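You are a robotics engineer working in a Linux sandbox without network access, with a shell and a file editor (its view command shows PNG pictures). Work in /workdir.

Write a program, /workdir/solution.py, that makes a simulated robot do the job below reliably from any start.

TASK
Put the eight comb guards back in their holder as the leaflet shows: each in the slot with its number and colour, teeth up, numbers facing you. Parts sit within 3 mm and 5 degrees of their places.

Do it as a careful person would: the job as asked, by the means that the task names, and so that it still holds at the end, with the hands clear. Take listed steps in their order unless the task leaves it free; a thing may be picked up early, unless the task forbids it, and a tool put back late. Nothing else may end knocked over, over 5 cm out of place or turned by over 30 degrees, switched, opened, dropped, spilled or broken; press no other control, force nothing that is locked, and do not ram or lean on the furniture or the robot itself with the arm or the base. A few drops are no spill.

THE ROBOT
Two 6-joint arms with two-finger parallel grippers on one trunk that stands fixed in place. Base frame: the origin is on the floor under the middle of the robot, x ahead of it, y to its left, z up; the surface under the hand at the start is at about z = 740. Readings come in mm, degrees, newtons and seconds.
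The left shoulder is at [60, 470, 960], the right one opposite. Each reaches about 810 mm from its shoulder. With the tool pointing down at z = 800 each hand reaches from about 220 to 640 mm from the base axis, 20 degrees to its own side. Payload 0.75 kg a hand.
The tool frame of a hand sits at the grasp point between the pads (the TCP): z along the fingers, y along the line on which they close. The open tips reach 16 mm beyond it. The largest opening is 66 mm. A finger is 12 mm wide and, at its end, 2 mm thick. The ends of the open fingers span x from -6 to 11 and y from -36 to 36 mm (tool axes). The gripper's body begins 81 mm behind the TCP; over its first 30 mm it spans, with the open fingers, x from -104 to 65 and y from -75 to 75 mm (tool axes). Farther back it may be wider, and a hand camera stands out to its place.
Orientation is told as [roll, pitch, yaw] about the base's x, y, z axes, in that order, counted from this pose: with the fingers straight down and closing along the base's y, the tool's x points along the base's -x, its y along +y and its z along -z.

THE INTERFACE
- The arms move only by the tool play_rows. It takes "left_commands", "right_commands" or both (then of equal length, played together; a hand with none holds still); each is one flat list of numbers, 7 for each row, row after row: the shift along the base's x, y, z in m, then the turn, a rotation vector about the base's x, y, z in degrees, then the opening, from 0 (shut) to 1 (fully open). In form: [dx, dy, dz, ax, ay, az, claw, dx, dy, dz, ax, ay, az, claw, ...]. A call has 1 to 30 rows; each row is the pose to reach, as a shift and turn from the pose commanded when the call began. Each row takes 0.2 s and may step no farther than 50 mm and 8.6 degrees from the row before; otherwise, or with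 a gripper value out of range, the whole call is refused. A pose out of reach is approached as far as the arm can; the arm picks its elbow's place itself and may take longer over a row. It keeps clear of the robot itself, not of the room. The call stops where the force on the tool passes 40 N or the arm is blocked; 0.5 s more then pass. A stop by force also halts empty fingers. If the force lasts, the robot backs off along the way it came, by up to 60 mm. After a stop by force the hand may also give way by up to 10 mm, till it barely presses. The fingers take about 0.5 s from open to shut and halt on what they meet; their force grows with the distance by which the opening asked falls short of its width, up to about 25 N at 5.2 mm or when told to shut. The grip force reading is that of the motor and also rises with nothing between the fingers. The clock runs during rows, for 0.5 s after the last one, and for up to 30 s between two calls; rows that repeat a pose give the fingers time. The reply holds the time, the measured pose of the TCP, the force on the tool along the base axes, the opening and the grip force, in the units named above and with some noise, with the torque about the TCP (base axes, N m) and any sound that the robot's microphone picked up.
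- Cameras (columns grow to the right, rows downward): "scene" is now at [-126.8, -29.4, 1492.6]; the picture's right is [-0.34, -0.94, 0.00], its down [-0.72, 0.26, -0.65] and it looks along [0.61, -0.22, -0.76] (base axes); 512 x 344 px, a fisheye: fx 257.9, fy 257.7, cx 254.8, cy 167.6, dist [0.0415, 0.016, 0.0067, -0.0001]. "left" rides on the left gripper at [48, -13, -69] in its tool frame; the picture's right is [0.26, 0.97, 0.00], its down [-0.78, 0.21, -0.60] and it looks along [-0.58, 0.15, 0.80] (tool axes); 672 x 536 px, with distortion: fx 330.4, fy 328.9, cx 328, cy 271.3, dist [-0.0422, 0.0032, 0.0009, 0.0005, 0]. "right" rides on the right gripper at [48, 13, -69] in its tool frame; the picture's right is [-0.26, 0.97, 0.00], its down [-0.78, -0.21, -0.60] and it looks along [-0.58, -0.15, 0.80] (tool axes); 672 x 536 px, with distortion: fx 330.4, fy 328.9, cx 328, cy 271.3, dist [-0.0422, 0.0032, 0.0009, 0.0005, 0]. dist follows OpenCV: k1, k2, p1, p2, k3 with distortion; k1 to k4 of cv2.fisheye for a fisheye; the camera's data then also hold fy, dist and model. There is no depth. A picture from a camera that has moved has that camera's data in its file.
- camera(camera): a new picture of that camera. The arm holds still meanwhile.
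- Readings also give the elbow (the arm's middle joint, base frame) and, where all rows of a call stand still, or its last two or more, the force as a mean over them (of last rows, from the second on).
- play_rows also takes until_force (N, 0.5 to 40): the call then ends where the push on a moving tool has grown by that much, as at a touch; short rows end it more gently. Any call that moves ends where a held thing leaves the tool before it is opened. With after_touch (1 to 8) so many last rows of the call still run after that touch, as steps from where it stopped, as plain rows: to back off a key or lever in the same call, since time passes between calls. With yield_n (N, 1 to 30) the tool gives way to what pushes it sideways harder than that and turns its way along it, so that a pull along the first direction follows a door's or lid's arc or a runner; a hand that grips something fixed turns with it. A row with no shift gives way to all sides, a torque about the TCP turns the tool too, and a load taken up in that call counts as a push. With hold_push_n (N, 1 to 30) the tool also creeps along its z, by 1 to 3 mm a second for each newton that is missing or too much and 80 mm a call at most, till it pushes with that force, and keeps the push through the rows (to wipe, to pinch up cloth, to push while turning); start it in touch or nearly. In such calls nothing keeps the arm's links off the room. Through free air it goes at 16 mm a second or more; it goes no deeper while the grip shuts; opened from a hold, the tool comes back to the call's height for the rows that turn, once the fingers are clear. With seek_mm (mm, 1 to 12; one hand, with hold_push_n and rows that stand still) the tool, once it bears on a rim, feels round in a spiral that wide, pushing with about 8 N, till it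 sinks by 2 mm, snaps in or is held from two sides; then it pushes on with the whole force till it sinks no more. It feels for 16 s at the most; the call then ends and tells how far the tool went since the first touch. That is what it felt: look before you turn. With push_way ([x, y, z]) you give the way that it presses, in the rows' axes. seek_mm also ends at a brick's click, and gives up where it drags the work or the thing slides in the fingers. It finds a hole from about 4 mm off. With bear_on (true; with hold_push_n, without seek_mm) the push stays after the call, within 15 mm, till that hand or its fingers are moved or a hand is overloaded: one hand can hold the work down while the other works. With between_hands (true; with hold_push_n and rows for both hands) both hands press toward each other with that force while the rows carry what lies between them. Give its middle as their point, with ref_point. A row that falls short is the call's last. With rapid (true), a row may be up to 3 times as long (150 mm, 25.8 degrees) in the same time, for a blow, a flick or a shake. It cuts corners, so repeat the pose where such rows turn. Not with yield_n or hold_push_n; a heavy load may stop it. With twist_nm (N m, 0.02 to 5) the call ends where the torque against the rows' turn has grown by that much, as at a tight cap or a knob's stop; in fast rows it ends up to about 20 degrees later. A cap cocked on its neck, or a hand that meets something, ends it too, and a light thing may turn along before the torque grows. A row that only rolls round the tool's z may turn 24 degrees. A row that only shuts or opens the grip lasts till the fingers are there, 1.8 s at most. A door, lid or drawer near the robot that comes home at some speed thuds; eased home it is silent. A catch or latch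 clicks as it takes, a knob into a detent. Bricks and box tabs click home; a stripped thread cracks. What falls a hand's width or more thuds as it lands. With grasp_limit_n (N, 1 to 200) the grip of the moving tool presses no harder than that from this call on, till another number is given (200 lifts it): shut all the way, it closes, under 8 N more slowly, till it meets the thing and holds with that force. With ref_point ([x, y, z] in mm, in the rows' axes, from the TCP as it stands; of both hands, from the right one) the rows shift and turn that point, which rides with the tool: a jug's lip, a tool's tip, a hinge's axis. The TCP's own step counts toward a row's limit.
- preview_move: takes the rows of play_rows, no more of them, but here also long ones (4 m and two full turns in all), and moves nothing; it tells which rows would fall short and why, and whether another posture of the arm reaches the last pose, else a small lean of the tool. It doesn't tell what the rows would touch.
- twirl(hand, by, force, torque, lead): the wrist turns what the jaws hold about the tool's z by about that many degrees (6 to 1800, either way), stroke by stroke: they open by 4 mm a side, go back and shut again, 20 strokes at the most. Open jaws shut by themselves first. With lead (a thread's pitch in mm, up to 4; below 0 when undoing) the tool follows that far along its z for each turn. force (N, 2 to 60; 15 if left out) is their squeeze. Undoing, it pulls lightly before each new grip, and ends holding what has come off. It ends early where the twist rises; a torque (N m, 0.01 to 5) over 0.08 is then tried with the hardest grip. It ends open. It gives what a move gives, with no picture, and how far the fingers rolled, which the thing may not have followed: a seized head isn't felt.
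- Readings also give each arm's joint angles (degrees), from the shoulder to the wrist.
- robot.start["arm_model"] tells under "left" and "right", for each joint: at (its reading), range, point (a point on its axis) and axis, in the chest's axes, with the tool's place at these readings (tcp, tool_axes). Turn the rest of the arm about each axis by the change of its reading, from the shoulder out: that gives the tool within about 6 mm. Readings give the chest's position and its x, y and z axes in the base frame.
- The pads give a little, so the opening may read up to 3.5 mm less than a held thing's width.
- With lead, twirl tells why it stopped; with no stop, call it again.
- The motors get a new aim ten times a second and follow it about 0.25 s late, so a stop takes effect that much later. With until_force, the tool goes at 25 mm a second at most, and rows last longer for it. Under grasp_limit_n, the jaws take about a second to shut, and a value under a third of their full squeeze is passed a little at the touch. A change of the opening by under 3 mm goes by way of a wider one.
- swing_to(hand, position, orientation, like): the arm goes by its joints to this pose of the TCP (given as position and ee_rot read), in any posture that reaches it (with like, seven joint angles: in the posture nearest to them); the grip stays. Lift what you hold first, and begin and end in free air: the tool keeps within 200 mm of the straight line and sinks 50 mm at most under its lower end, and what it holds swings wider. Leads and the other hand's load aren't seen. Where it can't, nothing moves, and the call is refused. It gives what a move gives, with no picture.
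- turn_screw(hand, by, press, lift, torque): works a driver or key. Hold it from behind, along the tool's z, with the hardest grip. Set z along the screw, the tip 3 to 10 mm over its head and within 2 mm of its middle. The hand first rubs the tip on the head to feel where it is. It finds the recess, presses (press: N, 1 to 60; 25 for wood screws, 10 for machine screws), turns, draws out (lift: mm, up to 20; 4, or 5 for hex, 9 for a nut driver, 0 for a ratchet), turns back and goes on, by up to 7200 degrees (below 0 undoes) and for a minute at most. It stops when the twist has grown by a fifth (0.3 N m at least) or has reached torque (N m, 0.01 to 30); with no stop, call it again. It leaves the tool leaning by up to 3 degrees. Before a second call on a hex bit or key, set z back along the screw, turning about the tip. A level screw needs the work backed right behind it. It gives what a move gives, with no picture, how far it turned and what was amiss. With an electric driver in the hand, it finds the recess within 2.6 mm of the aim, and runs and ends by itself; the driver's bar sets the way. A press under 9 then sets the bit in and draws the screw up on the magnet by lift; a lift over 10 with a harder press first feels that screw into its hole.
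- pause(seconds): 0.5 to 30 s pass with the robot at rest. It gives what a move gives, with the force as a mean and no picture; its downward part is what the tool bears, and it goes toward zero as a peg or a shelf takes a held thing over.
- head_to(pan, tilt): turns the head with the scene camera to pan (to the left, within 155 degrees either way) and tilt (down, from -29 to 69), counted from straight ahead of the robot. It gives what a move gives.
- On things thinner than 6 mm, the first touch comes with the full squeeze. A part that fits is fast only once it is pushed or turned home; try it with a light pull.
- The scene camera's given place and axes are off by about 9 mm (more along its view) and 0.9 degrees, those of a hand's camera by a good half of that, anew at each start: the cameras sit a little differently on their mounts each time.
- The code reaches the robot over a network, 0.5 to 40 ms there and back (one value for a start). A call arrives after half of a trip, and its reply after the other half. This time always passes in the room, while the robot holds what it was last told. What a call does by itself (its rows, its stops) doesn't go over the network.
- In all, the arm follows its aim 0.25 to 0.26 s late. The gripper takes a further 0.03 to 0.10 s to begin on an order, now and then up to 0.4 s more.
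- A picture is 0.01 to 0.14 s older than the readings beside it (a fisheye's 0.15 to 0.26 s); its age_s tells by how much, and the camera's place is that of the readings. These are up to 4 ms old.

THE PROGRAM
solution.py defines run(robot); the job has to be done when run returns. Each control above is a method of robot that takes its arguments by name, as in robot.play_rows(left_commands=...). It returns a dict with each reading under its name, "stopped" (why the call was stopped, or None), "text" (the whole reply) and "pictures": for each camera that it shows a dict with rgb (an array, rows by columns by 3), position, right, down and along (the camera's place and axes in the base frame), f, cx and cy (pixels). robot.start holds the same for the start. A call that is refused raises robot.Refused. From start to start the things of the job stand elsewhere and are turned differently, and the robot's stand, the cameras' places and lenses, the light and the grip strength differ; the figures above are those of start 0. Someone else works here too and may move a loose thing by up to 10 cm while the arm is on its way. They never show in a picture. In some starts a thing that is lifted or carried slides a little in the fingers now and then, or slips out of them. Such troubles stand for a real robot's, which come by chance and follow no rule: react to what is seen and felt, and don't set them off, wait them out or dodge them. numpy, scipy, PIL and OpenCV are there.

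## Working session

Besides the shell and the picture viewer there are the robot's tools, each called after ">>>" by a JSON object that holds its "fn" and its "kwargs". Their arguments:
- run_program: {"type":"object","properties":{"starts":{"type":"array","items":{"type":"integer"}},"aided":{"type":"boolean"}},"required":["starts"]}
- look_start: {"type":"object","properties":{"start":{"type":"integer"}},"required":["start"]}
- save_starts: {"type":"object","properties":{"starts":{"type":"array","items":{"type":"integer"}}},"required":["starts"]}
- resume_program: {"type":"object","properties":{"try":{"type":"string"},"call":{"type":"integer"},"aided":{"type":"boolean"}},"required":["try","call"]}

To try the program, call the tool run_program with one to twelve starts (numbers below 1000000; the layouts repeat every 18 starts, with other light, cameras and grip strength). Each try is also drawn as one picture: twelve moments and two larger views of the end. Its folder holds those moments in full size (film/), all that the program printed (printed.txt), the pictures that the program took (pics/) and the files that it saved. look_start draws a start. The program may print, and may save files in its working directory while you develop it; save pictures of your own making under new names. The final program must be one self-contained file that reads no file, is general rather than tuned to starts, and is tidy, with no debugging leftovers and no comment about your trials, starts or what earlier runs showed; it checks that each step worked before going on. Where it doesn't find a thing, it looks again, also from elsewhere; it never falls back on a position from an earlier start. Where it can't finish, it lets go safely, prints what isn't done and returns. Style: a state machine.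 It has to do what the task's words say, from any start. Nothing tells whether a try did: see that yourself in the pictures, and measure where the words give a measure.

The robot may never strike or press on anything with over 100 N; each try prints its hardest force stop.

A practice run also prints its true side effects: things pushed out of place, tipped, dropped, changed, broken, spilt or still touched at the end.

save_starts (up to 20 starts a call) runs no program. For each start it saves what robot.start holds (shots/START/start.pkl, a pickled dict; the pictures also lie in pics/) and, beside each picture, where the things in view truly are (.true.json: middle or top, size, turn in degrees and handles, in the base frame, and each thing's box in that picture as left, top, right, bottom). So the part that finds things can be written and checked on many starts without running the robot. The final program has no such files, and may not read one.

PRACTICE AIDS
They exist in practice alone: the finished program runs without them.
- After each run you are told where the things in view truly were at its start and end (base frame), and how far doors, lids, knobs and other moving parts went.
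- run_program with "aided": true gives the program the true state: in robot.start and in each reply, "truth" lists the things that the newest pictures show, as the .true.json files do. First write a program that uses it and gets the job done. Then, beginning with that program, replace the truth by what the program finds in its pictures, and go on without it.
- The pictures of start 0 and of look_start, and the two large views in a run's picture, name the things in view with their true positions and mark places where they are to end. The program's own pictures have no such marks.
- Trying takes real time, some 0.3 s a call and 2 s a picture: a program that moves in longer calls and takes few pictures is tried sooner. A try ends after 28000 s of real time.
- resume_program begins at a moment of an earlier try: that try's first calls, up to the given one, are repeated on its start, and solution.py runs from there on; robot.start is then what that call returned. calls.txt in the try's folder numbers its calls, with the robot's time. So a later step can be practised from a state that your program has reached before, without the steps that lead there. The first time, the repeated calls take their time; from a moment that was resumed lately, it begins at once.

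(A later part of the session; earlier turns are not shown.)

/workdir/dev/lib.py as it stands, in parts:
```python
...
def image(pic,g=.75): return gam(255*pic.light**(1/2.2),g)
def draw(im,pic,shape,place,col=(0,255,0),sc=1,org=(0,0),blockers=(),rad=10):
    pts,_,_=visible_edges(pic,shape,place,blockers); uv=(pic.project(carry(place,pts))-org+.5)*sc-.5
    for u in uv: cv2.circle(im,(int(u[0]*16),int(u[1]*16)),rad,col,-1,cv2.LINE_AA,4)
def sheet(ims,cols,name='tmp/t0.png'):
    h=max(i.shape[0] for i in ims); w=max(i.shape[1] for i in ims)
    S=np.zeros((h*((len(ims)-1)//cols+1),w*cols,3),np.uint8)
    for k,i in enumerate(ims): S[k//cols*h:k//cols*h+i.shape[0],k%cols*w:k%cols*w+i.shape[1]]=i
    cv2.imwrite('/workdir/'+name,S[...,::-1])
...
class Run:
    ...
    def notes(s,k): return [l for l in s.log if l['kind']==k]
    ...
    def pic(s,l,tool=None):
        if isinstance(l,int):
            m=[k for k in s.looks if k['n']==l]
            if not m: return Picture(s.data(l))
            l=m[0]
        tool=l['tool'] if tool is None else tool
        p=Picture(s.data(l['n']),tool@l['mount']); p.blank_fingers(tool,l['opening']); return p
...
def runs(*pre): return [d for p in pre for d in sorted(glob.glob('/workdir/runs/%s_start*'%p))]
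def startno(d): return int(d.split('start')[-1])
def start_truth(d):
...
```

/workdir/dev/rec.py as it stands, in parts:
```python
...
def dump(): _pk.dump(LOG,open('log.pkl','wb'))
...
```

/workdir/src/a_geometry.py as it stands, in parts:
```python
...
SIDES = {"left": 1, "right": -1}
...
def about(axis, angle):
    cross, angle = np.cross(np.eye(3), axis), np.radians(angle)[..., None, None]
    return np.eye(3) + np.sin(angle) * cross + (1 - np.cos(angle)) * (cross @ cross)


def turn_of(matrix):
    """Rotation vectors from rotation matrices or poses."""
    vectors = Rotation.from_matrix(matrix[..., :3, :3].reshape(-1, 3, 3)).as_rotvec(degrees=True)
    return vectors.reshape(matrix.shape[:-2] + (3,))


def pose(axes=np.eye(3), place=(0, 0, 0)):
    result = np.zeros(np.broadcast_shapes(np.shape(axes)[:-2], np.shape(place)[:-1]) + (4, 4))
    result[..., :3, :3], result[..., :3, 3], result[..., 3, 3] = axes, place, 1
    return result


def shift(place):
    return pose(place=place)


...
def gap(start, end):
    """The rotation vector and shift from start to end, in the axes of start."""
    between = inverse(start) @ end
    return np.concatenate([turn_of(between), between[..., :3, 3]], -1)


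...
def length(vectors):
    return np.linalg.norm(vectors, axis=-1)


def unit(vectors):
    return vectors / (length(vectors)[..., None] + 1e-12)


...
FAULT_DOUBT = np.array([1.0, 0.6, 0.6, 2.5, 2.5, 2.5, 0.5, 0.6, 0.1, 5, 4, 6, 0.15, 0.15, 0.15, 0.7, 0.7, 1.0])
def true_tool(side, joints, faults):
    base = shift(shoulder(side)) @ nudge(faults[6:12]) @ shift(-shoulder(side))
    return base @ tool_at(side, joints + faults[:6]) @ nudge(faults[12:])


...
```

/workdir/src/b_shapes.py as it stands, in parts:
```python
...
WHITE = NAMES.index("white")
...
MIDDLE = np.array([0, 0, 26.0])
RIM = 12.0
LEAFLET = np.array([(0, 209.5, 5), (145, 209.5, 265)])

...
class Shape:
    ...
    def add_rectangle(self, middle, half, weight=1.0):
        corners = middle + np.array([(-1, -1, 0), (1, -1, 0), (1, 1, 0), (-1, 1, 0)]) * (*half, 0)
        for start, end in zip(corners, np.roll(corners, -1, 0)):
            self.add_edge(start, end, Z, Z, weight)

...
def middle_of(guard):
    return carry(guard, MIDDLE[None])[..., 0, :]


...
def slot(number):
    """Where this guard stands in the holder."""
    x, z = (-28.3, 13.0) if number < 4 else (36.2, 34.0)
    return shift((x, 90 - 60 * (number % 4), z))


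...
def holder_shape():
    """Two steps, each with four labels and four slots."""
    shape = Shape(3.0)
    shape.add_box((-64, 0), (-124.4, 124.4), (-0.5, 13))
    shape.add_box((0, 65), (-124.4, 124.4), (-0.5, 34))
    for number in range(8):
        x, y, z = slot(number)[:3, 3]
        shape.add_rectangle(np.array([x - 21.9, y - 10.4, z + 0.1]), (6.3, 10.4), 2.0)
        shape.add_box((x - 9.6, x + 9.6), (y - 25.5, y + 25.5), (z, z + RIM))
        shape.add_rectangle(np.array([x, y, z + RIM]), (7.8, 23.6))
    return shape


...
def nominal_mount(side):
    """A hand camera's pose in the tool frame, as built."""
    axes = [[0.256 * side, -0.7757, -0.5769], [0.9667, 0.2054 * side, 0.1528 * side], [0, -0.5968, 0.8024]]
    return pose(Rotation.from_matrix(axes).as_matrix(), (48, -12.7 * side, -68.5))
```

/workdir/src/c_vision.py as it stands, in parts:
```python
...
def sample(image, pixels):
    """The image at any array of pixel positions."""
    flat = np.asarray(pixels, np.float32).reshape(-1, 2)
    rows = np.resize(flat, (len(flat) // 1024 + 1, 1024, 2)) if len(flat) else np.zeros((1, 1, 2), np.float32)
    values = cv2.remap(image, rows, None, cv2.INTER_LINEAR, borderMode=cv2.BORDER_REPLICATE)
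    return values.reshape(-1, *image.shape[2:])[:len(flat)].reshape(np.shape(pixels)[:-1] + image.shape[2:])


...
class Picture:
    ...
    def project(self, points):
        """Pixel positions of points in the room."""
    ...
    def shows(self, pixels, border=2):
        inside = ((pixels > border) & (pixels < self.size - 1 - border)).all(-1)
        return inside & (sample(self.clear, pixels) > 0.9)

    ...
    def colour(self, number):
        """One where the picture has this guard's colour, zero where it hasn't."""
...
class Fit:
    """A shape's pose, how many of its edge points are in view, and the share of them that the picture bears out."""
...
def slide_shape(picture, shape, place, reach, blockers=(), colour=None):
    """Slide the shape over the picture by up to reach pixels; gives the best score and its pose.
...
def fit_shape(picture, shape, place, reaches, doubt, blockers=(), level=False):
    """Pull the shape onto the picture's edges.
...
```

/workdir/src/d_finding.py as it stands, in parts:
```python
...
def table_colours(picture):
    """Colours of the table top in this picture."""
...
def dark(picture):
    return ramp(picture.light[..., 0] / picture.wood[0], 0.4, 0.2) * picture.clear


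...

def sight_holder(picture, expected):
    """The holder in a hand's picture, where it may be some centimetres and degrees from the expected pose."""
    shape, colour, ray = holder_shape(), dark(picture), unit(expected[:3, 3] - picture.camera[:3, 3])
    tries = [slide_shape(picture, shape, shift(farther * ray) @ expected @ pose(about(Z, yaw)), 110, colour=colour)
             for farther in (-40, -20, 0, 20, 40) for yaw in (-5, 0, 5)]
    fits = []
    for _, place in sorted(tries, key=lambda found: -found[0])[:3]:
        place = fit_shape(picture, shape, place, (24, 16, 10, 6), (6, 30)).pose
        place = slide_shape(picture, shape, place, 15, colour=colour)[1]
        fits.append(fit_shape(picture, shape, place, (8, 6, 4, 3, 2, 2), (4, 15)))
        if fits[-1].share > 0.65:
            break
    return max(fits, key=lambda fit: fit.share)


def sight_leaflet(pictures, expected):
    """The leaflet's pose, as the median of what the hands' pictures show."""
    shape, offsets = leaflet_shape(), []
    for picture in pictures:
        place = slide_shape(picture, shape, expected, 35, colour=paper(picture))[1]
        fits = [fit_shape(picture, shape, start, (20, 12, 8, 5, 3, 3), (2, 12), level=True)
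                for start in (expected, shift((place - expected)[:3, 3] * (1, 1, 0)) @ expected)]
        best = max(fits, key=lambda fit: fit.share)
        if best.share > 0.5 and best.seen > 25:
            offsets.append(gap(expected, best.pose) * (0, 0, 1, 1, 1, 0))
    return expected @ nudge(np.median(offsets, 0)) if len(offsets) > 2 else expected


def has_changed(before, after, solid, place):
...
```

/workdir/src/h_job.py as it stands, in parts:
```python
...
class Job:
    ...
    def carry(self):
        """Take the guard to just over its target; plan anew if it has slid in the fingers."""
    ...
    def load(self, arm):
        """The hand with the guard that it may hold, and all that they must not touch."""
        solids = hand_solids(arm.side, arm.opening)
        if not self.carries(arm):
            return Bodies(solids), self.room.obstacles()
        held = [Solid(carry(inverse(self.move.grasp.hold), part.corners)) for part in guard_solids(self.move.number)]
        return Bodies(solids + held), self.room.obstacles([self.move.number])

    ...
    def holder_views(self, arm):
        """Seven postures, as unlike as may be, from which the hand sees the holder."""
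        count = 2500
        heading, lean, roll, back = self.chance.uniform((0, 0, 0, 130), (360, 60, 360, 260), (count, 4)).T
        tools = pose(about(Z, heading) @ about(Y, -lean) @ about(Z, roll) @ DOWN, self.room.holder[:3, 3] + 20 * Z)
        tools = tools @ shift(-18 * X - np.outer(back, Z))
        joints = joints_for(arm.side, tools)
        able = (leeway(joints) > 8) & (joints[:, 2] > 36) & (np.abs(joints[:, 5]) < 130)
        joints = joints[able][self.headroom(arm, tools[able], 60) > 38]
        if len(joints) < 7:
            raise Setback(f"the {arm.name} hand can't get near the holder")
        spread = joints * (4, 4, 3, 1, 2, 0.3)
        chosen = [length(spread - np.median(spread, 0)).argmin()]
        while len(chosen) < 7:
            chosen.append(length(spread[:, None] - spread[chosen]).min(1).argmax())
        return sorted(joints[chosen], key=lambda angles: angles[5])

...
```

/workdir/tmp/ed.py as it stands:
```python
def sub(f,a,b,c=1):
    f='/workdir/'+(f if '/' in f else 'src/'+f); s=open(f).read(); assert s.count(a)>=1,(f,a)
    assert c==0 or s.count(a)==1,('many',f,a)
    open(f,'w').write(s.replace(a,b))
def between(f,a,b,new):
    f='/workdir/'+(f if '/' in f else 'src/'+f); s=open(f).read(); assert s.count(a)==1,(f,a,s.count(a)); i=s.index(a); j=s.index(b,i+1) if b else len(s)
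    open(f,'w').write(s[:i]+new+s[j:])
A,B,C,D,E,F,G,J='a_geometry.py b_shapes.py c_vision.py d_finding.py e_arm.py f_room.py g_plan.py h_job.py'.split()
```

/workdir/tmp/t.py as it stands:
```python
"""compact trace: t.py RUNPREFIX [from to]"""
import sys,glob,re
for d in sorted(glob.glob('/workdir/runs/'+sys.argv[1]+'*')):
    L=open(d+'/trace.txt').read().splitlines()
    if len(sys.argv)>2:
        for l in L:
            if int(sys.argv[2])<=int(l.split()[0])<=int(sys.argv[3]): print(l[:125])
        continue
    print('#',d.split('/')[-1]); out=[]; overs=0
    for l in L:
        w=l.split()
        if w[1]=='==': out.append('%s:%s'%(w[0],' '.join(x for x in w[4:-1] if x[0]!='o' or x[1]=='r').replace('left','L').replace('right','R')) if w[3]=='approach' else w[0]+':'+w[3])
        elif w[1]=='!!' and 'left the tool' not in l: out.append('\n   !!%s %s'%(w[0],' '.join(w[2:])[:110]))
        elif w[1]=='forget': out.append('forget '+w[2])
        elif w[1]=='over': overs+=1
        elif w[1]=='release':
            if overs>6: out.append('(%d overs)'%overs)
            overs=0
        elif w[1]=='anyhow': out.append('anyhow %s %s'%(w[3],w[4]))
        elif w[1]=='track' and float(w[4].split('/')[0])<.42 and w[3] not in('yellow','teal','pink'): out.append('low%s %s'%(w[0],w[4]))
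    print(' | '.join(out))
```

```bash
cd /workdir; python tmp/t.py 027_start155 0 175 | grep -v holder | cut -c1-100 | head -90
```

```text
 25   faults 4 554.2 20.9
 44   faults 11 552.7 18.9
 68   faults 18 561.6 29.7
 68 calibrate -> overview 19s 
 73 overview -> search 0s 
 75    fits_at 75 pink 0.49 lead 0.19 427.3 373.3 764.7 up 0.0 0.0 1.0 2.4s
 75    fits_at 75 orange 0.70 lead 0.27 427.6 373.1 763.3 up 0.0 0.0 1.0 0.6s
 75   found orange
 79    fits_at 79 red 0.34 lead 0.09 512.1 -259.9 763.5 up -0.0 -0.0 1.0 2.6s
 79    fits_at 79 pink 0.67 lead 0.42 511.8 -260.2 764.0 up 0.0 -0.0 1.0 0.5s
 79   found pink
 79    fits_at 79 blue 0.59 lead 0.39 468.9 -357.2 762.9 up -0.0 0.0 1.0 3.1s
 82    fits_at 82 white 0.47 lead 0.24 469.9 -359.2 760.8 up 0.0 0.0 1.0 3.2s
 82    fits_at 82 blue 0.65 lead 0.37 471.2 -358.3 763.9 up 0.0 -0.0 1.0 0.6s
 82   found blue
 84    fits_at 84 white 0.21 lead 0.06 431.6 -142.1 745.4 up 1.0 0.0 0.0 2.8s
 84    fits_at 84 white 0.25 lead 0.07 717.9 -232.2 765.0 up -0.0 -1.0 0.0 3.2s
 84    fits_at 84 teal 0.39 lead 0.01 764.1 -247.8 759.3 up 0.0 1.0 0.0 2.7s
 84    fits_at 84 yellow 0.46 lead 0.24 573.8 -172.3 763.2 up 0.0 -0.0 1.0 2.7s
 86    fits_at 86 yellow 0.76 lead 0.29 573.0 -172.4 764.8 up -0.0 0.0 1.0 0.4s
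 86   found yellow
 88    fits_at 88 white 0.20 lead 0.06 706.5 -182.7 762.3 up -0.0 -1.0 0.0 3.0s
 88    fits_at 88 teal 0.40 lead 0.04 747.0 -267.7 770.1 up 0.0 1.0 -0.0 2.6s
 90    fits_at 90 white 0.16 lead 0.03 714.3 -144.0 760.0 up 0.0 -1.0 0.0 3.0s
 90    fits_at 90 teal 0.25 lead 0.03 721.6 -230.9 767.8 up 0.0 0.0 1.0 2.9s
 90    anyhow 90 teal 0.27 722.3 -221.8 778.2 0.3 0.8 0.5 14s
 92    fits_at 92 white 0.21 lead 0.08 743.6 -264.2 747.0 up -1.0 0.0 0.2 3.2s
 92    fits_at 92 teal 0.27 lead 0.06 729.0 -225.1 764.9 up 0.0 0.0 1.0 2.7s
 92    anyhow 92 teal 0.17 721.5 -206.4 799.5 -0.2 0.8 0.5 13s
 94    fits_at 94 white 0.31 lead 0.10 717.9 -150.0 762.7 up -0.0 -1.0 -0.0 3.6s
 94    fits_at 94 teal 0.33 lead 0.01 727.7 -211.6 763.3 up -0.0 1.0 0.0 2.8s
 99    fits_at 99 white 0.20 lead 0.01 697.9 49.0 749.6 up -1.0 -0.0 0.2 3.3s
 99    fits_at 99 red 0.71 lead 0.42 637.6 74.4 767.1 up 0.0 0.0 1.0 0.8s
 99   found red
103    fits_at 103 white 0.15 lead 0.00 732.2 -77.3 744.8 up 1.0 0.0 0.0 3.8s
103    fits_at 103 teal 0.29 lead 0.00 771.9 -230.2 746.7 up -1.0 0.0 0.0 3.2s
105    fits_at 105 white 0.18 lead 0.01 735.5 -101.9 748.4 up 1.0 -0.0 0.0 3.5s
105    fits_at 105 teal 0.35 lead 0.04 726.8 -259.8 757.8 up -0.0 -1.0 0.0 2.8s
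105    anyhow 105 teal 0.51 704.7 -232.5 797.9 -0.5 0.8 -0.3 13s
107    fits_at 107 white 0.37 lead 0.02 721.1 -203.8 766.5 up -0.0 -1.0 -0.0 3.3s
107    fits_at 107 teal 0.25 lead 0.04 723.9 -229.3 764.2 up 0.0 -1.0 0.0 2.5s
107    anyhow 107 teal 0.25 722.0 -225.5 790.6 0.3 -0.4 0.9 13s
109    fits_at 109 white 0.23 lead 0.04 716.8 -133.7 760.2 up 0.0 -1.0 0.0 3.2s
109    fits_at 109 teal 0.19 lead 0.00 728.9 -208.8 761.4 up -0.0 1.0 0.0 2.8s
111    fits_at 111 white 0.18 lead 0.01 729.0 -67.7 752.4 up -1.0 -0.0 0.2 3.3s
111    fits_at 111 white 0.25 lead 0.04 723.5 -223.4 765.2 up -0.0 1.0 0.0 4.3s
113    fits_at 113 green 0.71 lead 0.44 444.2 169.9 765.4 up 0.0 0.0 1.0 0.7s
113   found green
113    fits_at 113 teal 0.57 lead 0.32 348.8 31.1 764.6 up -0.0 -0.0 1.0 3.1s
118    fits_at 118 teal 0.61 lead 0.07 348.2 30.5 762.4 up -0.0 0.0 1.0 2.9s
118   found teal
122    fits_at 122 white 0.23 lead 0.00 738.1 -168.4 746.8 up -1.0 0.0 0.2 4.0s
124    fits_at 124 white 0.21 lead 0.07 738.2 -129.2 764.7 up -0.0 1.0 -0.0 3.8s
126    fits_at 126 white 0.17 lead 0.02 720.6 -34.3 761.2 up -0.0 -1.0 -0.0 3.7s
131    fits_at 131 white 0.24 lead 0.03 728.9 -6.5 748.5 up 1.0 -0.0 0.0 3.6s
131    anyhow 131 white 0.34 700.9 -29.1 778.1 0.4 -0.1 -0.9 19s
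133    fits_at 133 white 0.24 lead 0.08 727.8 -7.5 745.0 up 1.0 -0.0 0.0 3.5s
133    anyhow 133 white 0.26 707.9 -16.5 780.1 -0.4 -0.7 -0.6 17s
135    fits_at 135 white 0.21 lead 0.00 736.6 20.9 746.5 up 1.0 0.0 -0.0 3.6s
135    anyhow 135 white 0.35 701.6 -27.7 783.0 -0.6 0.8 -0.3 19s
140    fits_at 140 white 0.23 lead 0.04 731.9 -86.7 750.7 up -1.0 0.0 0.2 3.7s
142    fits_at 142 white 0.21 lead 0.03 739.3 -154.0 745.4 up 1.0 0.0 0.0 3.5s
142    anyhow 142 white 0.33 705.1 -24.0 781.3 -0.5 0.9 -0.3 17s
144    fits_at 144 white 0.18 lead 0.03 716.5 -144.7 758.7 up 0.0 -1.0 0.0 3.3s
144    anyhow 144 white 0.21 728.8 -92.4 760.5 0.9 0.2 0.4 18s
146    fits_at 146 white 0.26 lead 0.02 737.5 -95.5 751.0 up -1.0 0.0 0.2 3.2s
146    anyhow 146 white 0.35 681.8 -71.3 789.4 0.6 -0.8 0.1 18s
148    fits_at 148 white 0.21 lead 0.01 725.7 -259.0 759.5 up -0.0 -1.0 0.0 3.4s
150    fits_at 150 white 0.17 lead 0.01 720.6 64.2 752.6 up -1.0 -0.0 0.2 3.0s
152    fits_at 152 white 0.76 lead 0.36 475.5 -183.7 763.5 up -0.0 -0.0 1.0 0.7s
152   found white
152 search -> choose 301s 
152 == choose approach red left W50@54u o62 >(260,240) [3.1] * 2s
157    track 157 red 0.69/398 0.1 -0.0 0.2 0.3 1.0 0.7 0.1s
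158 approach -> grip 0s 
159    track 159 red 0.72/440 0.1 -0.0 0.0 0.2 -0.2 0.1 0.1s
163    track 163 red 0.77/493 0.2 -0.6 0.1 0.4 -0.3 0.0 0.1s
163 grip -> carry 0s open 42.0
167    track 167 red 0.65/551 0.1 -0.6 -0.1 0.3 0.0 -0.1 0.1s
167 carry -> set_down 1s red left W49@54u o62 >(260,240) [0.0]
169    track 169 red 0.65/551 0.1 -0.0 -0.0 -0.1 0.0 -0.0 0.1s
171 set_down -> release 0s dz -4.9
174    track 174 red 0.60/560 0.5 0.2 0.2 -0.6 -0.2 -5.0 0.1s
174 release -> overview 0s 
```

```bash
cd /workdir; export OMP_NUM_THREADS=1; cat > tmp/c9.py <<'EOF'
"""replay the holder sightings of a run: c9.py RUN"""
import sys; sys.path.insert(0,'dev')
from lib import *
R=Run(sys.argv[1]); st=R.notes('state'); H0=st[0]['room']['H']; end=[s for s in st if s['name']=='calibrate'][0]
print('scene holder',H0[:3,3],turn_of(H0),'leaflet',st[0]['room']['L'][:3,3],turn_of(st[0]['room']['L']),'->',end['room']['H'][:3,3],turn_of(end['room']['H']),end['room']['L'][:3,3],turn_of(end['room']['L']))
ims=[]; woods={}
for l in R.looks:
    if l['n']>end['n']: break
    p=R.pic(l); woods[l['hand']]=np.r_[woods.get(l['hand'],np.zeros((0,3))),table_colours(p)]; p.wood=np.median(woods[l['hand']],0)
    if l['opening']<60 or length(l['tool'][:3,3]-H0[:3,3])>290: continue
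    f=sight_holder(p,H0); print(l['n'],l['hand'],'%.2f/%d'%(f.share,f.seen),f.pose[:3,3],turn_of(f.pose),'faults' if l['faults'].any() else '')
    im=image(p,.6).copy(); draw(im,p,holder_shape(),f.pose,rad=16); im=cv2.resize(im,(400,319),interpolation=cv2.INTER_AREA); cv2.putText(im,'%d %s %.2f'%(l['n'],l['hand'],f.share),(5,20),0,.6,(0,255,255),2); ims.append(im)
for h in SIDES: print(h,[l for l in R.looks if l['hand']==h][-1]['faults'].round(1), gap(nominal_mount(SIDES[h]),[l for l in R.looks if l['hand']==h][-1]['mount']))
sheet(ims[int(sys.argv[2]):int(sys.argv[3])],4)
EOF
python tmp/c9.py 027_start152 0 12
```

```text
scene holder [ 551.03 -190.22  740.  ] [0.   0.   0.57] leaflet [ 693.14 -252.97  740.  ] [ 0.   0.  -5.9] -> [ 560.41 -199.2   740.  ] [0.   0.   0.23] [ 692.37 -259.58  740.  ] [ 0.    0.   -4.05]Traceback (most recent call last):
  File "/workdir/tmp/c9.py", line 11, in <module>
    f=sight_holder(p,H0); print(l['n'],l['hand'],'%.2f/%d'%(f.share,f.seen),f.pose[:3,3],turn_of(f.pose),'faults' if l['faults'].any() else '')
  File "/workdir/src/d_finding.py", line 52, in sight_holder
    tries = [slide_shape(picture, shape, shift(farther * ray) @ expected @ pose(about(Z, yaw)), 110, colour=colour)
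             ~~~~~~~~~~~^^^^^^^^^^^^^^^^^^^^^^^^^^^^^^^^^^^^^^^^^^^^^^^^^^^^^^^^^^^^^^^^^^^^^^^^^^^^^^^^^^^^^^^^^^^
  File "/workdir/src/c_vision.py", line 187, in slide_shape
    _, score, _, best = cv2.minMaxLoc(cv2.matchTemplate(window, stencil, cv2.TM_CCORR))
                                      ~~~~~~~~~~~~~~~~~^^^^^^^^^^^^^^^^^^^^^^^^^^^^^^^
cv2.error: OpenCV(4.12.0) /io/opencv/modules/imgproc/src/templmatch.cpp:1168: error: (-215:Assertion failed) (depth == CV_8U || depth == CV_32F) && type == _templ.type() && _img.dims() <= 2 in function 'matchTemplate'
```

View /workdir/tmp/t0.png

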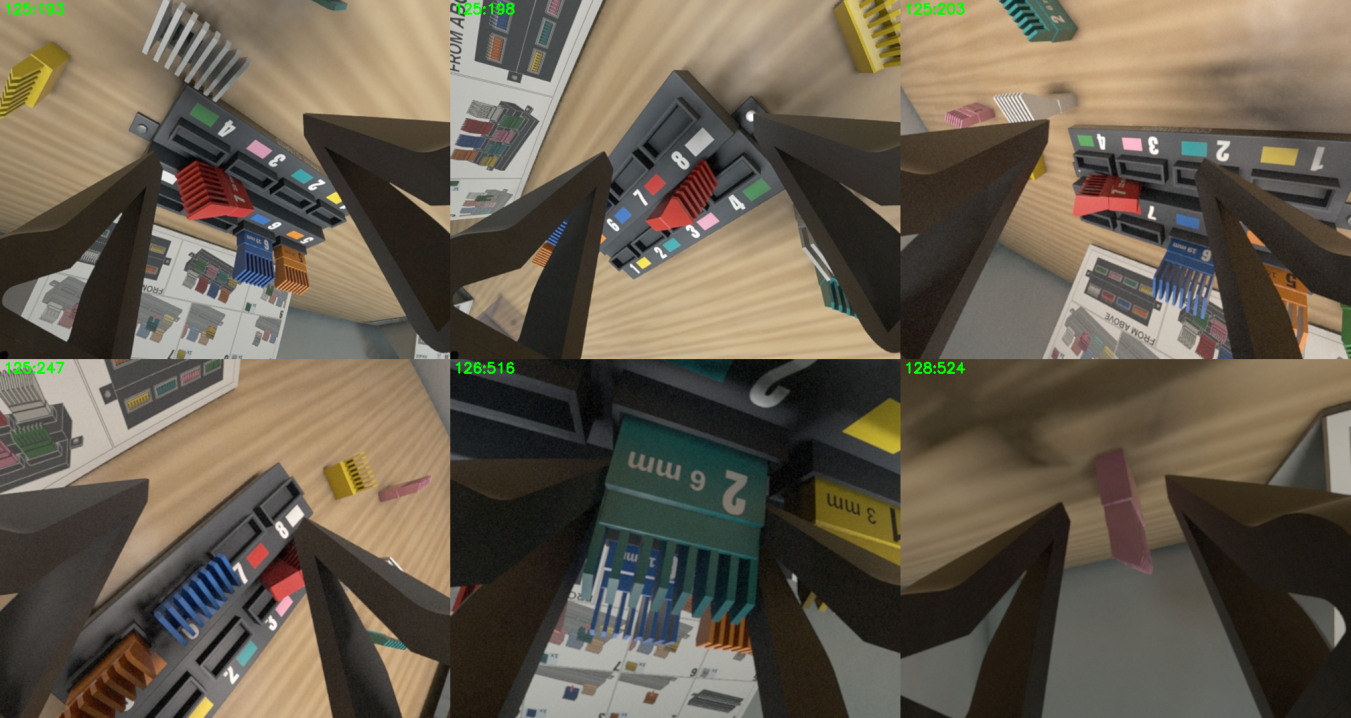

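```bash
cd /workdir; export OMP_NUM_THREADS=1; sed -i "s/np.zeros((0,3)))/np.zeros((0,3),np.float32))/" tmp/c9.py; python tmp/c9.py 027_start152 0 12
```

```text
scene holder [ 551.03 -190.22  740.  ] [0.   0.   0.57] leaflet [ 693.14 -252.97  740.  ] [ 0.   0.  -5.9] -> [ 560.41 -199.2   740.  ] [0.   0.   0.23] [ 692.37 -259.58  740.  ] [ 0.    0.   -4.05]
13 left 0.83/1233 [ 553.15 -153.98  730.49] [-2.21  5.32  4.32] 
15 left 0.65/928 [ 546.53 -228.63  746.48] [-2.79  5.59  2.31] 
17 left 0.65/826 [ 555.05 -226.52  748.43] [-3.13  5.35  3.35] 
19 left 0.59/909 [ 547.37 -213.62  717.67] [-1.81  4.89  3.21] 
21 left 0.65/855 [ 544.55 -222.17  731.05] [-2.29  5.46  3.06] 
23 left 0.75/1066 [ 556.64 -171.05  763.06] [-3.73  4.57  2.49] 
26 left 0.53/1009 [ 559.04 -149.01  731.73] [-2.33  4.24  5.2 ] 
30 left 0.80/1224 [ 569.14 -157.2   740.53] [0.02 0.16 0.74] faults
32 left 0.54/762 [ 569.64 -216.03  738.86] [-0.24 -0.32  0.89] faults
34 left 0.65/882 [ 569.76 -216.24  739.89] [-0.02 -0.08  0.86] faults
36 left 0.76/1125 [ 568.1  -156.35  739.57] [ 0.03 -0.22  0.9 ] faults
38 left 0.58/935 [ 570.09 -158.98  738.68] [ 0.26 -0.91  1.01] faults
40 left 0.82/1141 [ 568.54 -157.16  739.88] [-0.   -0.03  0.8 ] faults
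42 left 0.52/981 [ 568.53 -157.59  740.96] [ 0.12 -0.3   1.09] faults
53 right 0.86/1318 [ 547.26 -193.08  733.41] [-1.79  2.8  -1.63] 
55 right 0.48/753 [ 549.65 -166.8   756.19] [2.38 1.39 1.54] 
57 right 0.79/980 [ 543.51 -175.84  733.39] [-0.28  3.05 -0.24] 
59 right 0.84/1273 [ 543.81 -187.35  734.98] [-1.43  3.7  -1.32] 
62 right 0.71/756 [ 561.99 -167.1   753.92] [ 1.66 -0.39 -0.4 ] 
64 right 0.69/998 [ 541.74 -172.45  739.8 ] [0.35 3.62 0.45] 
66 right 0.56/778 [ 562.99 -197.06  740.82] [-1.98 -0.31 -2.85] 
left [ 0.8 -0.3  0.1 -4.4 -0.8 -1.7  0.3 -0.3 -0.   0.1 23.6 -6.5  0.   0.1  0.   0.4 -0.3  0.6] [ -0.29  -0.13   0.02   0.91   4.05 -10.48]
right [  0.9  -0.   -0.5  -2.   -1.9   1.5   0.1  -0.5   0.    0.  -30.8  -7.9  -0.1   0.    0.   -0.1   0.1   1. ] [ 0.1   0.39  0.17  0.84 -3.41 -8.55]
```

View /workdir/tmp/t0.png

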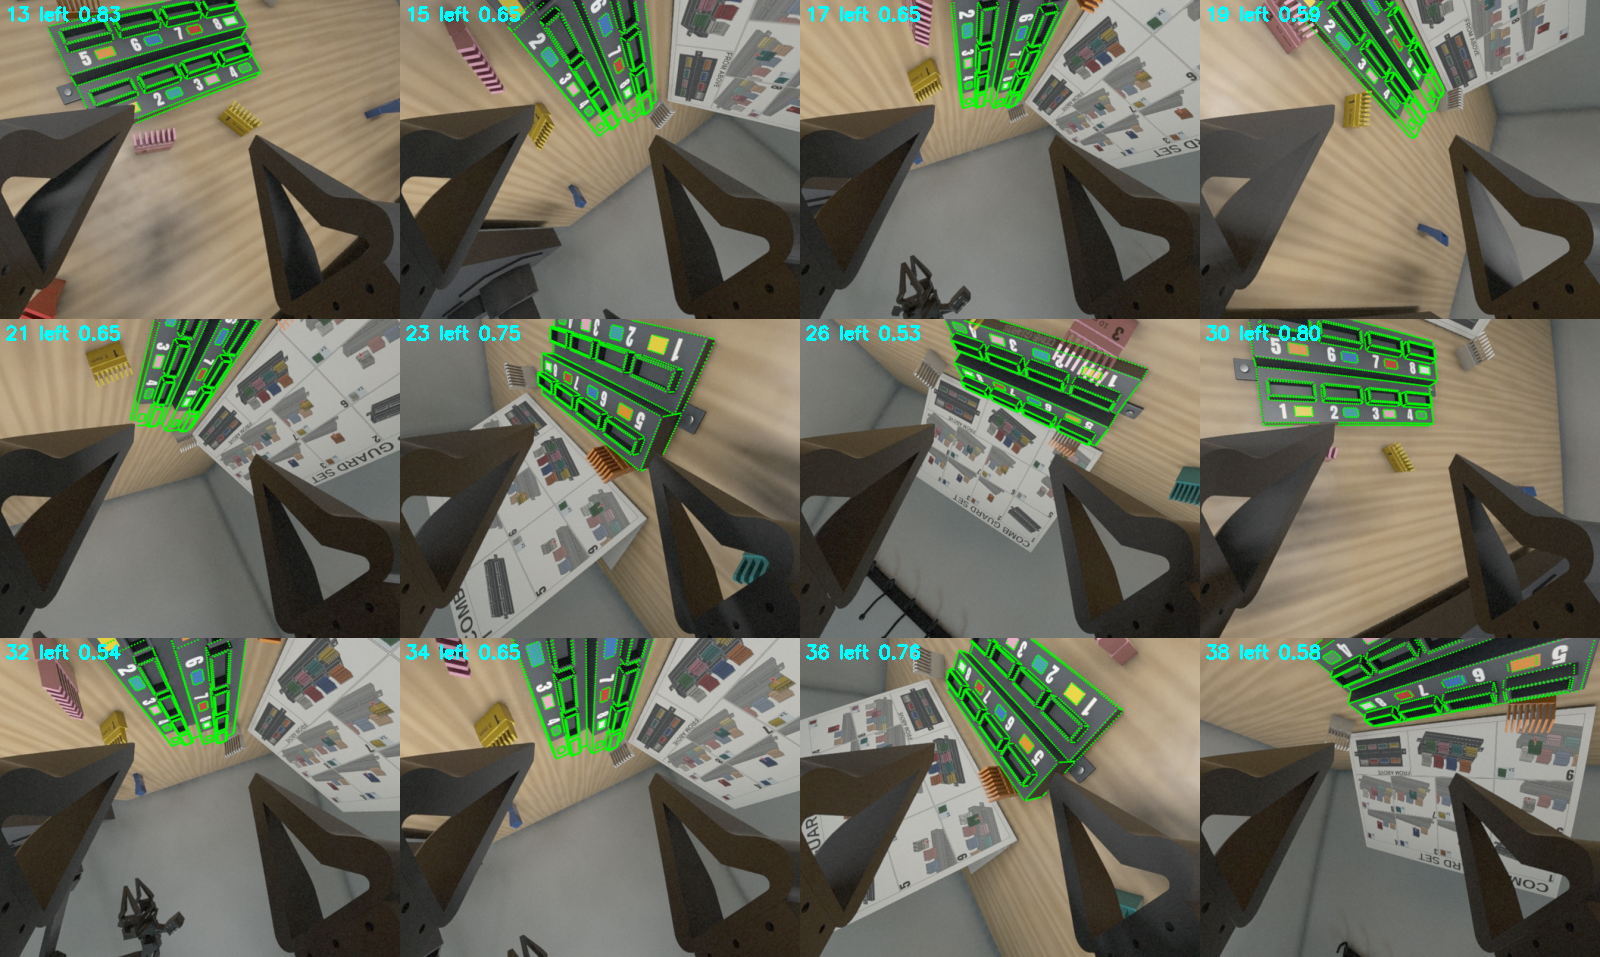

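```bash
cd /workdir; export OMP_NUM_THREADS=1; python tmp/c9.py 027_start155 0 8; cat > tmp/c10.py <<'EOF'
import sys; sys.path.insert(0,'dev')
from lib import *
for d in runs(*sys.argv[1:]):
    R=Run(d); st=R.notes('state'); e=[s for s in st if s['name']=='calibrate'][0]; T=start_truth(d); L=e['room']['L']; H=e['room']['H']
    s=[s for s in st if s['name']=='search'][0]['room']; off=np.array([(middle_of(g)-middle_of(T[n])) for n,g in s['G'].items()])
    F=[[l for l in R.looks if l['hand']==h][-1]['faults'] for h in SIDES]
    le=''
    if 'L' in T: le='leaf %s %.1f'%((carry(L,np.array([[72,0,133]]))[0]-T['L']['centre'])[:2].round(),turn_of(L)[2]-T['L']['yaw']-90)
    print(startno(d),e['n'],'off',off.mean(0)[:2].round(),'sd',off.std(0)[:2].round(),'worst fault %.1f %.1f'%tuple(np.abs(f/FAULT_DOUBT).max() for f in F),le)
EOF
python tmp/c10.py 026 027
```

```text
scene holder [582.8   23.57 740.  ] [ 0.    0.   -0.15] leaflet [763.98 -87.9  740.  ] [ 0.   0.  -0.6] -> [561.64  29.72 740.  ] [0.   0.   0.09] [731.12 -71.49 740.  ] [0.   0.   1.96]
13 left 0.88/1223 [562.97  36.36 753.85] [ 2.29 -1.57 -0.33] 
15 left 0.78/736 [548.96  42.31 732.96] [ 3.71  0.87 -1.37] 
17 left 0.77/850 [563.79  27.27 753.67] [ 1.9  -2.53 -1.07] 
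19 left 0.17/1027 [592.75  22.11 734.43] [ 1.92  0.7  -3.51] 
21 left 0.66/943 [561.54 -19.22 751.75] [ 2.42 -1.55  0.56] 
23 left 0.19/838 [552.74  33.85 714.39] [ 3.38  0.37 -2.74] 
25 left 0.77/985 [532.02  11.99 739.67] [ 0.53  0.63 -4.38] 
29 left 0.71/767 [554.17  20.66 740.07] [-0.01 -0.04 -0.66] faults
33 left 0.66/801 [554.41  20.57 740.51] [-0.05 -0.56 -0.7 ] faults
35 left 0.56/518 [554.31  20.41 741.13] [-0.2   0.1  -0.88] faults
37 left 0.73/793 [554.3   20.89 740.6 ] [-0.11 -0.11 -0.81] faults
40 left 0.66/749 [554.82  19.48 739.76] [-0.17  0.23 -1.02] faults
42 left 0.78/1148 [554.16  20.57 740.  ] [-0.04  0.08 -0.83] faults
44 left 0.56/966 [554.56  20.12 739.87] [-0.19 -0.22 -0.91] faults
54 right 0.44/633 [537.24  19.53 726.1 ] [-2.94  1.73  2.8 ] 
56 right 0.65/669 [529.89  31.98 730.96] [-1.59  1.34  3.68] 
61 right 0.68/896 [550.76  18.77 733.16] [-3.54  0.66  1.37] 
65 right 0.50/960 [559.48  20.61 751.47] [-2.29 -1.71 -0.23] 
68 right 0.62/819 [527.82  45.58 739.83] [-0.2   0.89  4.24] 
left [-1.1 -0.  -0.1  3.  -2.1 -0.5 -0.1 -0.8  0.   0.3  1.2 -7.6  0.1  0.1  0.   0.  -0.   0.5] [-0.34  0.36 -0.32 -0.38  4.31  4.76]
right [-1.1 -0.5  0.   2.4 -2.2 -0.4  0.2 -0.2 -0.  -0.4 -1.3 -6.9 -0.   0.1 -0.  -0.   0.2  1.1] [-0.18 -0.43 -0.38  6.18  1.35 -3.08]
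136 53 off [7. 5.] sd [3. 1.] worst fault 1.5 1.4 
137 53 off [10.  0.] sd [1. 1.] worst fault 1.3 1.8 
138 53 off [ 3. -6.] sd [2. 1.] worst fault 2.1 1.3 
139 51 off [ 2. -0.] sd [1. 1.] worst fault 1.1 1.3 leaf [-17.  -2.] -0.4
140 52 off [-1.  5.] sd [3. 2.] worst fault 1.1 1.1 
141 52 off [-0. -3.] sd [2. 1.] worst fault 1.6 1.4 
142 52 off [1. 2.] sd [2. 1.] worst fault 1.5 1.1 
143 54 off [4. 3.] sd [1. 1.] worst fault 1.4 1.2 
144 53 off [-1.  2.] sd [1. 1.] worst fault 1.4 1.4 
145 52 off [ 4. -7.] sd [3. 1.] worst fault 1.3 1.7 
146 51 off [ 1. -0.] sd [1. 1.] worst fault 1.4 1.2 
147 53 off [5. 4.] sd [1. 1.] worst fault 2.2 1.3 leaf [-19.   6.] 0.4
148 53 off [-0.  1.] sd [1. 1.] worst fault 1.4 1.1 
149 56 off [-3. -3.] sd [2. 1.] worst fault 1.3 1.5 
150 55 off [ 5. -5.] sd [2. 1.] worst fault 1.2 1.4 
151 52 off [5. 6.] sd [2. 1.] worst fault 1.8 1.4 
152 66 off [ 10. -30.] sd [0. 1.] worst fault 5.9 7.7 leaf [-11. -26.] -0.1
153 55 off [-1. -1.] sd [1. 1.] worst fault 1.1 1.4 leaf [-22.  -2.] -0.3
154 54 off [6. 5.] sd [1. 1.] worst fault 1.6 1.3 
155 68 off [10. -1.] sd [1. 1.] worst fault 1.3 1.2 
156 53 off [ 3. -6.] sd [2. 1.] worst fault 2.0 1.3 
157 54 off [ 2. -1.] sd [1. 1.] worst fault 1.1 1.4 leaf [-22.  -3.] -0.3
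158 51 off [-0.  6.] sd [4. 2.] worst fault 1.1 1.3 
159 53 off [-1. -2.] sd [3. 1.] worst fault 1.7 1.3 
```

View /workdir/tmp/t0.png

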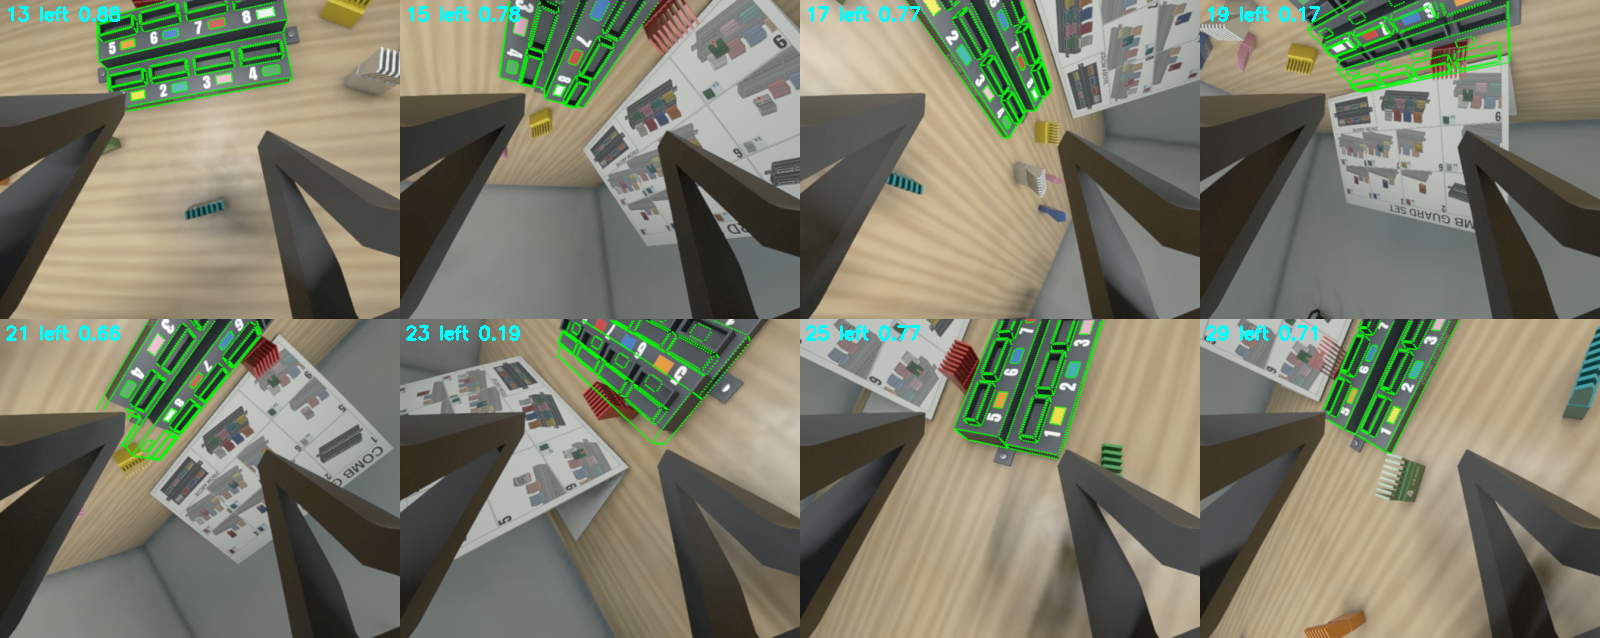

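```bash
cd /workdir; export OMP_NUM_THREADS=1 OPENBLAS_NUM_THREADS=1; cat > tmp/c11.py <<'EOF'
import sys; sys.path.insert(0,'dev')
from lib import *
LAB=np.array([carry(slot(n),np.array([[-21.9,-10.4,0.1]]))[0] for n in range(7)])
def met(p,H):
    px=p.project(carry(H,LAB)); sh=p.shows(px)
    return np.array([sample(p.colour(n),px[n][None])[0] for n in range(7)])*sh, sh
out=[]
for d in runs(*sys.argv[2:]):
    R=Run(d); st=R.notes('state'); end=[s for s in st if s['name']=='calibrate'][0]; H=end['room']['H']; woods={}
    F={h:[l for l in R.looks if l['hand']==h][-1]['faults'] for h in SIDES}
    for l in R.looks:
        if l['n']>end['n']: break
        p=R.pic(l,true_tool(SIDES[l['hand']],l['joints'],F[l['hand']])); w=woods.get(l['hand'],np.array([(0.4,0.25,0.12)],np.float32))
        if len(w)<6000: w=np.r_[w,table_colours(p)]
        woods[l['hand']]=w; p.wood=np.median(w,0)
        if l['opening']<60 or length(l['tool'][:3,3]-H[:3,3])>290 or abs(l['tool'][2,3]-950)<8 and abs(abs(l['tool'][1,3])-300)<8: continue
        m,sh=met(p,H); out.append((startno(d),l['n'],m,sh,[met(p,H@shift(s*Y))[0].sum() for s in (-60,60)]))
pickle.dump(out,open('tmp/c11_%s.pkl'%sys.argv[1],'wb'))
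EOF
(python tmp/c11.py a 021 022 023 025 &) ; python tmp/c11.py b 024 026 027; sleep 5; python - <<'EOF'
import pickle,numpy as np
np.set_printoptions(precision=2,suppress=True)
O=sum([pickle.load(open('/workdir/tmp/c11_%s.pkl'%k,'rb')) for k in 'ab'],[])
O=[o for o in O if not(o[0]==152 and o[1]<45)]
M=np.array([o[2] for o in O]);S=np.array([o[3] for o in O]);W=np.array([max(o[4]) for o in O])
print(len(O),'per label',M.sum(0)/S.sum(0)); print('right',np.percentile(M.sum(1),[0,1,2,5,20,50]),'wrong',np.percentile(W,[50,90,99,100]))
print([(o[0],o[1],round(o[2].sum(),1),int(o[3].sum()),round(max(o[4]),1)) for o in O if o[2].sum()<2 or o[2].sum()-max(o[4])<1.2])
EOF
```

```text
769 per label [0.99 1.   1.   0.85 0.79 0.7  1.  ]
right [1.64 2.2  2.51 2.94 4.2  5.15] wrong [0. 0. 0. 1.]
[(134, 23, np.float32(1.9), 3, np.float32(0.0)), (155, 19, np.float32(1.6), 2, np.float32(0.0))]
```

```bash
cd /workdir; export OMP_NUM_THREADS=1 OPENBLAS_NUM_THREADS=1; cat > tmp/e12.py <<'EOF'
import sys; sys.path.insert(0,'/workdir/tmp')
from ed import *
sub(B,'RIM = 12.0\n','RIM, PITCH = 12.0, 60\n')
sub(B,'''90 - 60 * (number % 4), z))
''','''PITCH * (1.5 - number % 4), z))


def label(number):
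    """The middle of the coloured label in front of this guard's slot."""
    return slot(number)[:3, 3] + (-21.9, -10.4, 0.1)
''')
sub(B,'shape.add_rectangle(np.array([x - 21.9, y - 10.4, z + 0.1]), (6.3, 10.4), 2.0)','shape.add_rectangle(label(number), (6.3, 10.4), 2.0)')
between(D,'def sight_holder(','def sight_leaflet','''def sight_holder(picture, expected):
    """The holder in a hand's picture, where it may be some centimetres and degrees from the expected pose.

    Its edges look much the same one slot farther along, so each label has to show its own colour.
    """
    def labels_met(place):
        pixels = picture.project(carry(place, np.array([label(number) for number in range(WHITE)])))
        return picture.shows(pixels) @ np.array([sample(colour, pixel) for colour, pixel in zip(colours, pixels)])

    colours = [picture.colour(number) for number in range(WHITE)]
    shape, body, ray = holder_shape(), dark(picture), unit(expected[:3, 3] - picture.camera[:3, 3])
    tries = [slide_shape(picture, shape, shift(farther * ray) @ expected @ pose(about(Z, yaw)), 110, colour=body)
             for farther in (-40, -20, 0, 20, 40) for yaw in (-5, 0, 5)]
    best = Fit(expected, 0, 0)
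    for _, place in sorted(tries, key=lambda found: -found[0])[:5]:
        place = fit_shape(picture, shape, place, (24, 16, 10, 6), (6, 30)).pose
        place = slide_shape(picture, shape, place, 15, colour=body)[1]
        place = fit_shape(picture, shape, place, (8, 6, 4, 3), (4, 15)).pose
        place = max(place @ shift(np.outer((0, -PITCH, PITCH), Y)), key=labels_met)
        fit = fit_shape(picture, shape, place, (5, 3, 2, 2), (4, 15))
        if fit.share > best.share and labels_met(fit.pose) > 1.3:
            best = fit
        if best.share > 0.65:
            break
    return best


''')
sub(J,'''        tools = tools @ shift(-18 * X - np.outer(back, Z))
''','''        tools = tools @ shift(-4 * X - np.outer(back, Z))
''')
EOF
python tmp/e12.py; python tmp/lint.py; python tmp/c9.py 027_start152 0 12 | cut -c1-70 | head -15;  cat > tmp/c12.py <<'EOF'
import sys; sys.path.insert(0,'dev')
from lib import *
import collections; o=collections.defaultdict(list)
for d in runs(*sys.argv[1:]):
    R=Run(d); st=R.notes('state'); f=lambda r:gap(r['H'],r['L'])[[3,4,2]]
    o[startno(d)%18].append((startno(d),f(st[0]['room']),f([s for s in st if s['name']=='calibrate'][0]['room'])))
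for k in sorted(o): print(k,' '.join('%d(%.0f %.0f %.1f)'%(s,*b) for s,a,b in o[k]))
EOF
python tmp/c12.py 021 022 023 024 025 026 027
```

```text
once: []
attr never read: set()
lines 2016 over 120: 0
scene holder [ 551.03 -190.22  740.  ] [0.   0.   0.57] leaflet [ 693.
13 left 0.83/1233 [ 553.15 -153.98  730.49] [-2.21  5.32  4.32] 
15 left 0.80/829 [ 544.   -168.79  743.66] [-2.76  5.59  2.31] 
17 left 0.76/722 [ 551.39 -166.68  745.32] [-3.08  5.34  3.36] 
19 left 0.73/749 [ 543.68 -153.6   716.14] [-1.66  5.05  3.28] 
21 left 0.81/701 [ 541.26 -162.29  728.8 ] [-2.26  5.43  3.09] 
23 left 0.75/1066 [ 556.64 -171.05  763.05] [-3.73  4.57  2.49] 
26 left 0.53/1009 [ 559.04 -149.01  731.74] [-2.32  4.23  5.2 ] 
30 left 0.80/1224 [ 569.14 -157.2   740.53] [0.02 0.16 0.74] faults
32 left 0.67/708 [ 568.68 -155.94  738.65] [-0.21 -0.3   0.87] faults
34 left 0.78/744 [ 568.86 -156.18  739.9 ] [ 0.04 -0.09  0.89] faults
36 left 0.76/1125 [ 568.1  -156.35  739.57] [ 0.03 -0.22  0.9 ] faults
38 left 0.76/925 [ 568.59 -156.43  739.83] [ 0.22 -0.24  1.07] faults
40 left 0.82/1141 [ 568.54 -157.16  739.88] [-0.   -0.03  0.8 ] faults
42 left 0.52/981 [ 568.51 -157.59  740.95] [ 0.11 -0.28  1.09] faults
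0 108(122 51 -5.5) 126(122 51 -5.5) 144(123 51 -5.6)
1 109(137 -78 12.4) 127(128 -83 12.4) 145(126 -84 12.4)
2 110(157 13 -2.4) 128(162 9 -2.4) 146(157 13 -2.4)
3 111(145 87 1.8) 129(154 83 2.0) 147(147 86 1.9)
4 58(152 46 1.5) 130(149 47 1.6) 148(150 47 1.5)
5 131(145 -18 -3.2) 149(146 -21 -2.7)
6 132(150 49 -4.9) 150(154 48 -4.9)
7 133(141 39 6.8) 151(142 40 6.7)
8 62(130 -63 -4.0) 134(132 -63 -4.1) 152(132 -61 -4.3)
9 135(129 -55 9.6) 153(131 -52 9.6)
10 100(160 -76 2.6) 136(165 -77 2.5) 154(163 -76 2.5)
11 101(150 -100 2.3) 137(155 -102 2.3) 155(169 -101 1.9)
12 66(154 41 2.9) 102(159 49 2.9) 120(150 40 2.9) 138(154 40 3.0) 156(153 40 3.0)
13 103(144 86 -2.0) 121(143 86 -2.1) 139(147 85 -2.1) 157(142 86 -2.0)
14 104(121 -59 -9.9) 122(120 -60 -9.7) 140(133 -58 -9.8) 158(124 -59 -9.8)
15 105(121 95 1.7) 123(122 96 1.7) 141(144 94 1.6) 159(122 95 1.7)
16 106(132 -90 -9.3) 124(134 -91 -9.3) 142(136 -92 -9.3)
17 107(153 42 1.0) 125(152 42 1.0) 143(155 42 1.1)
```

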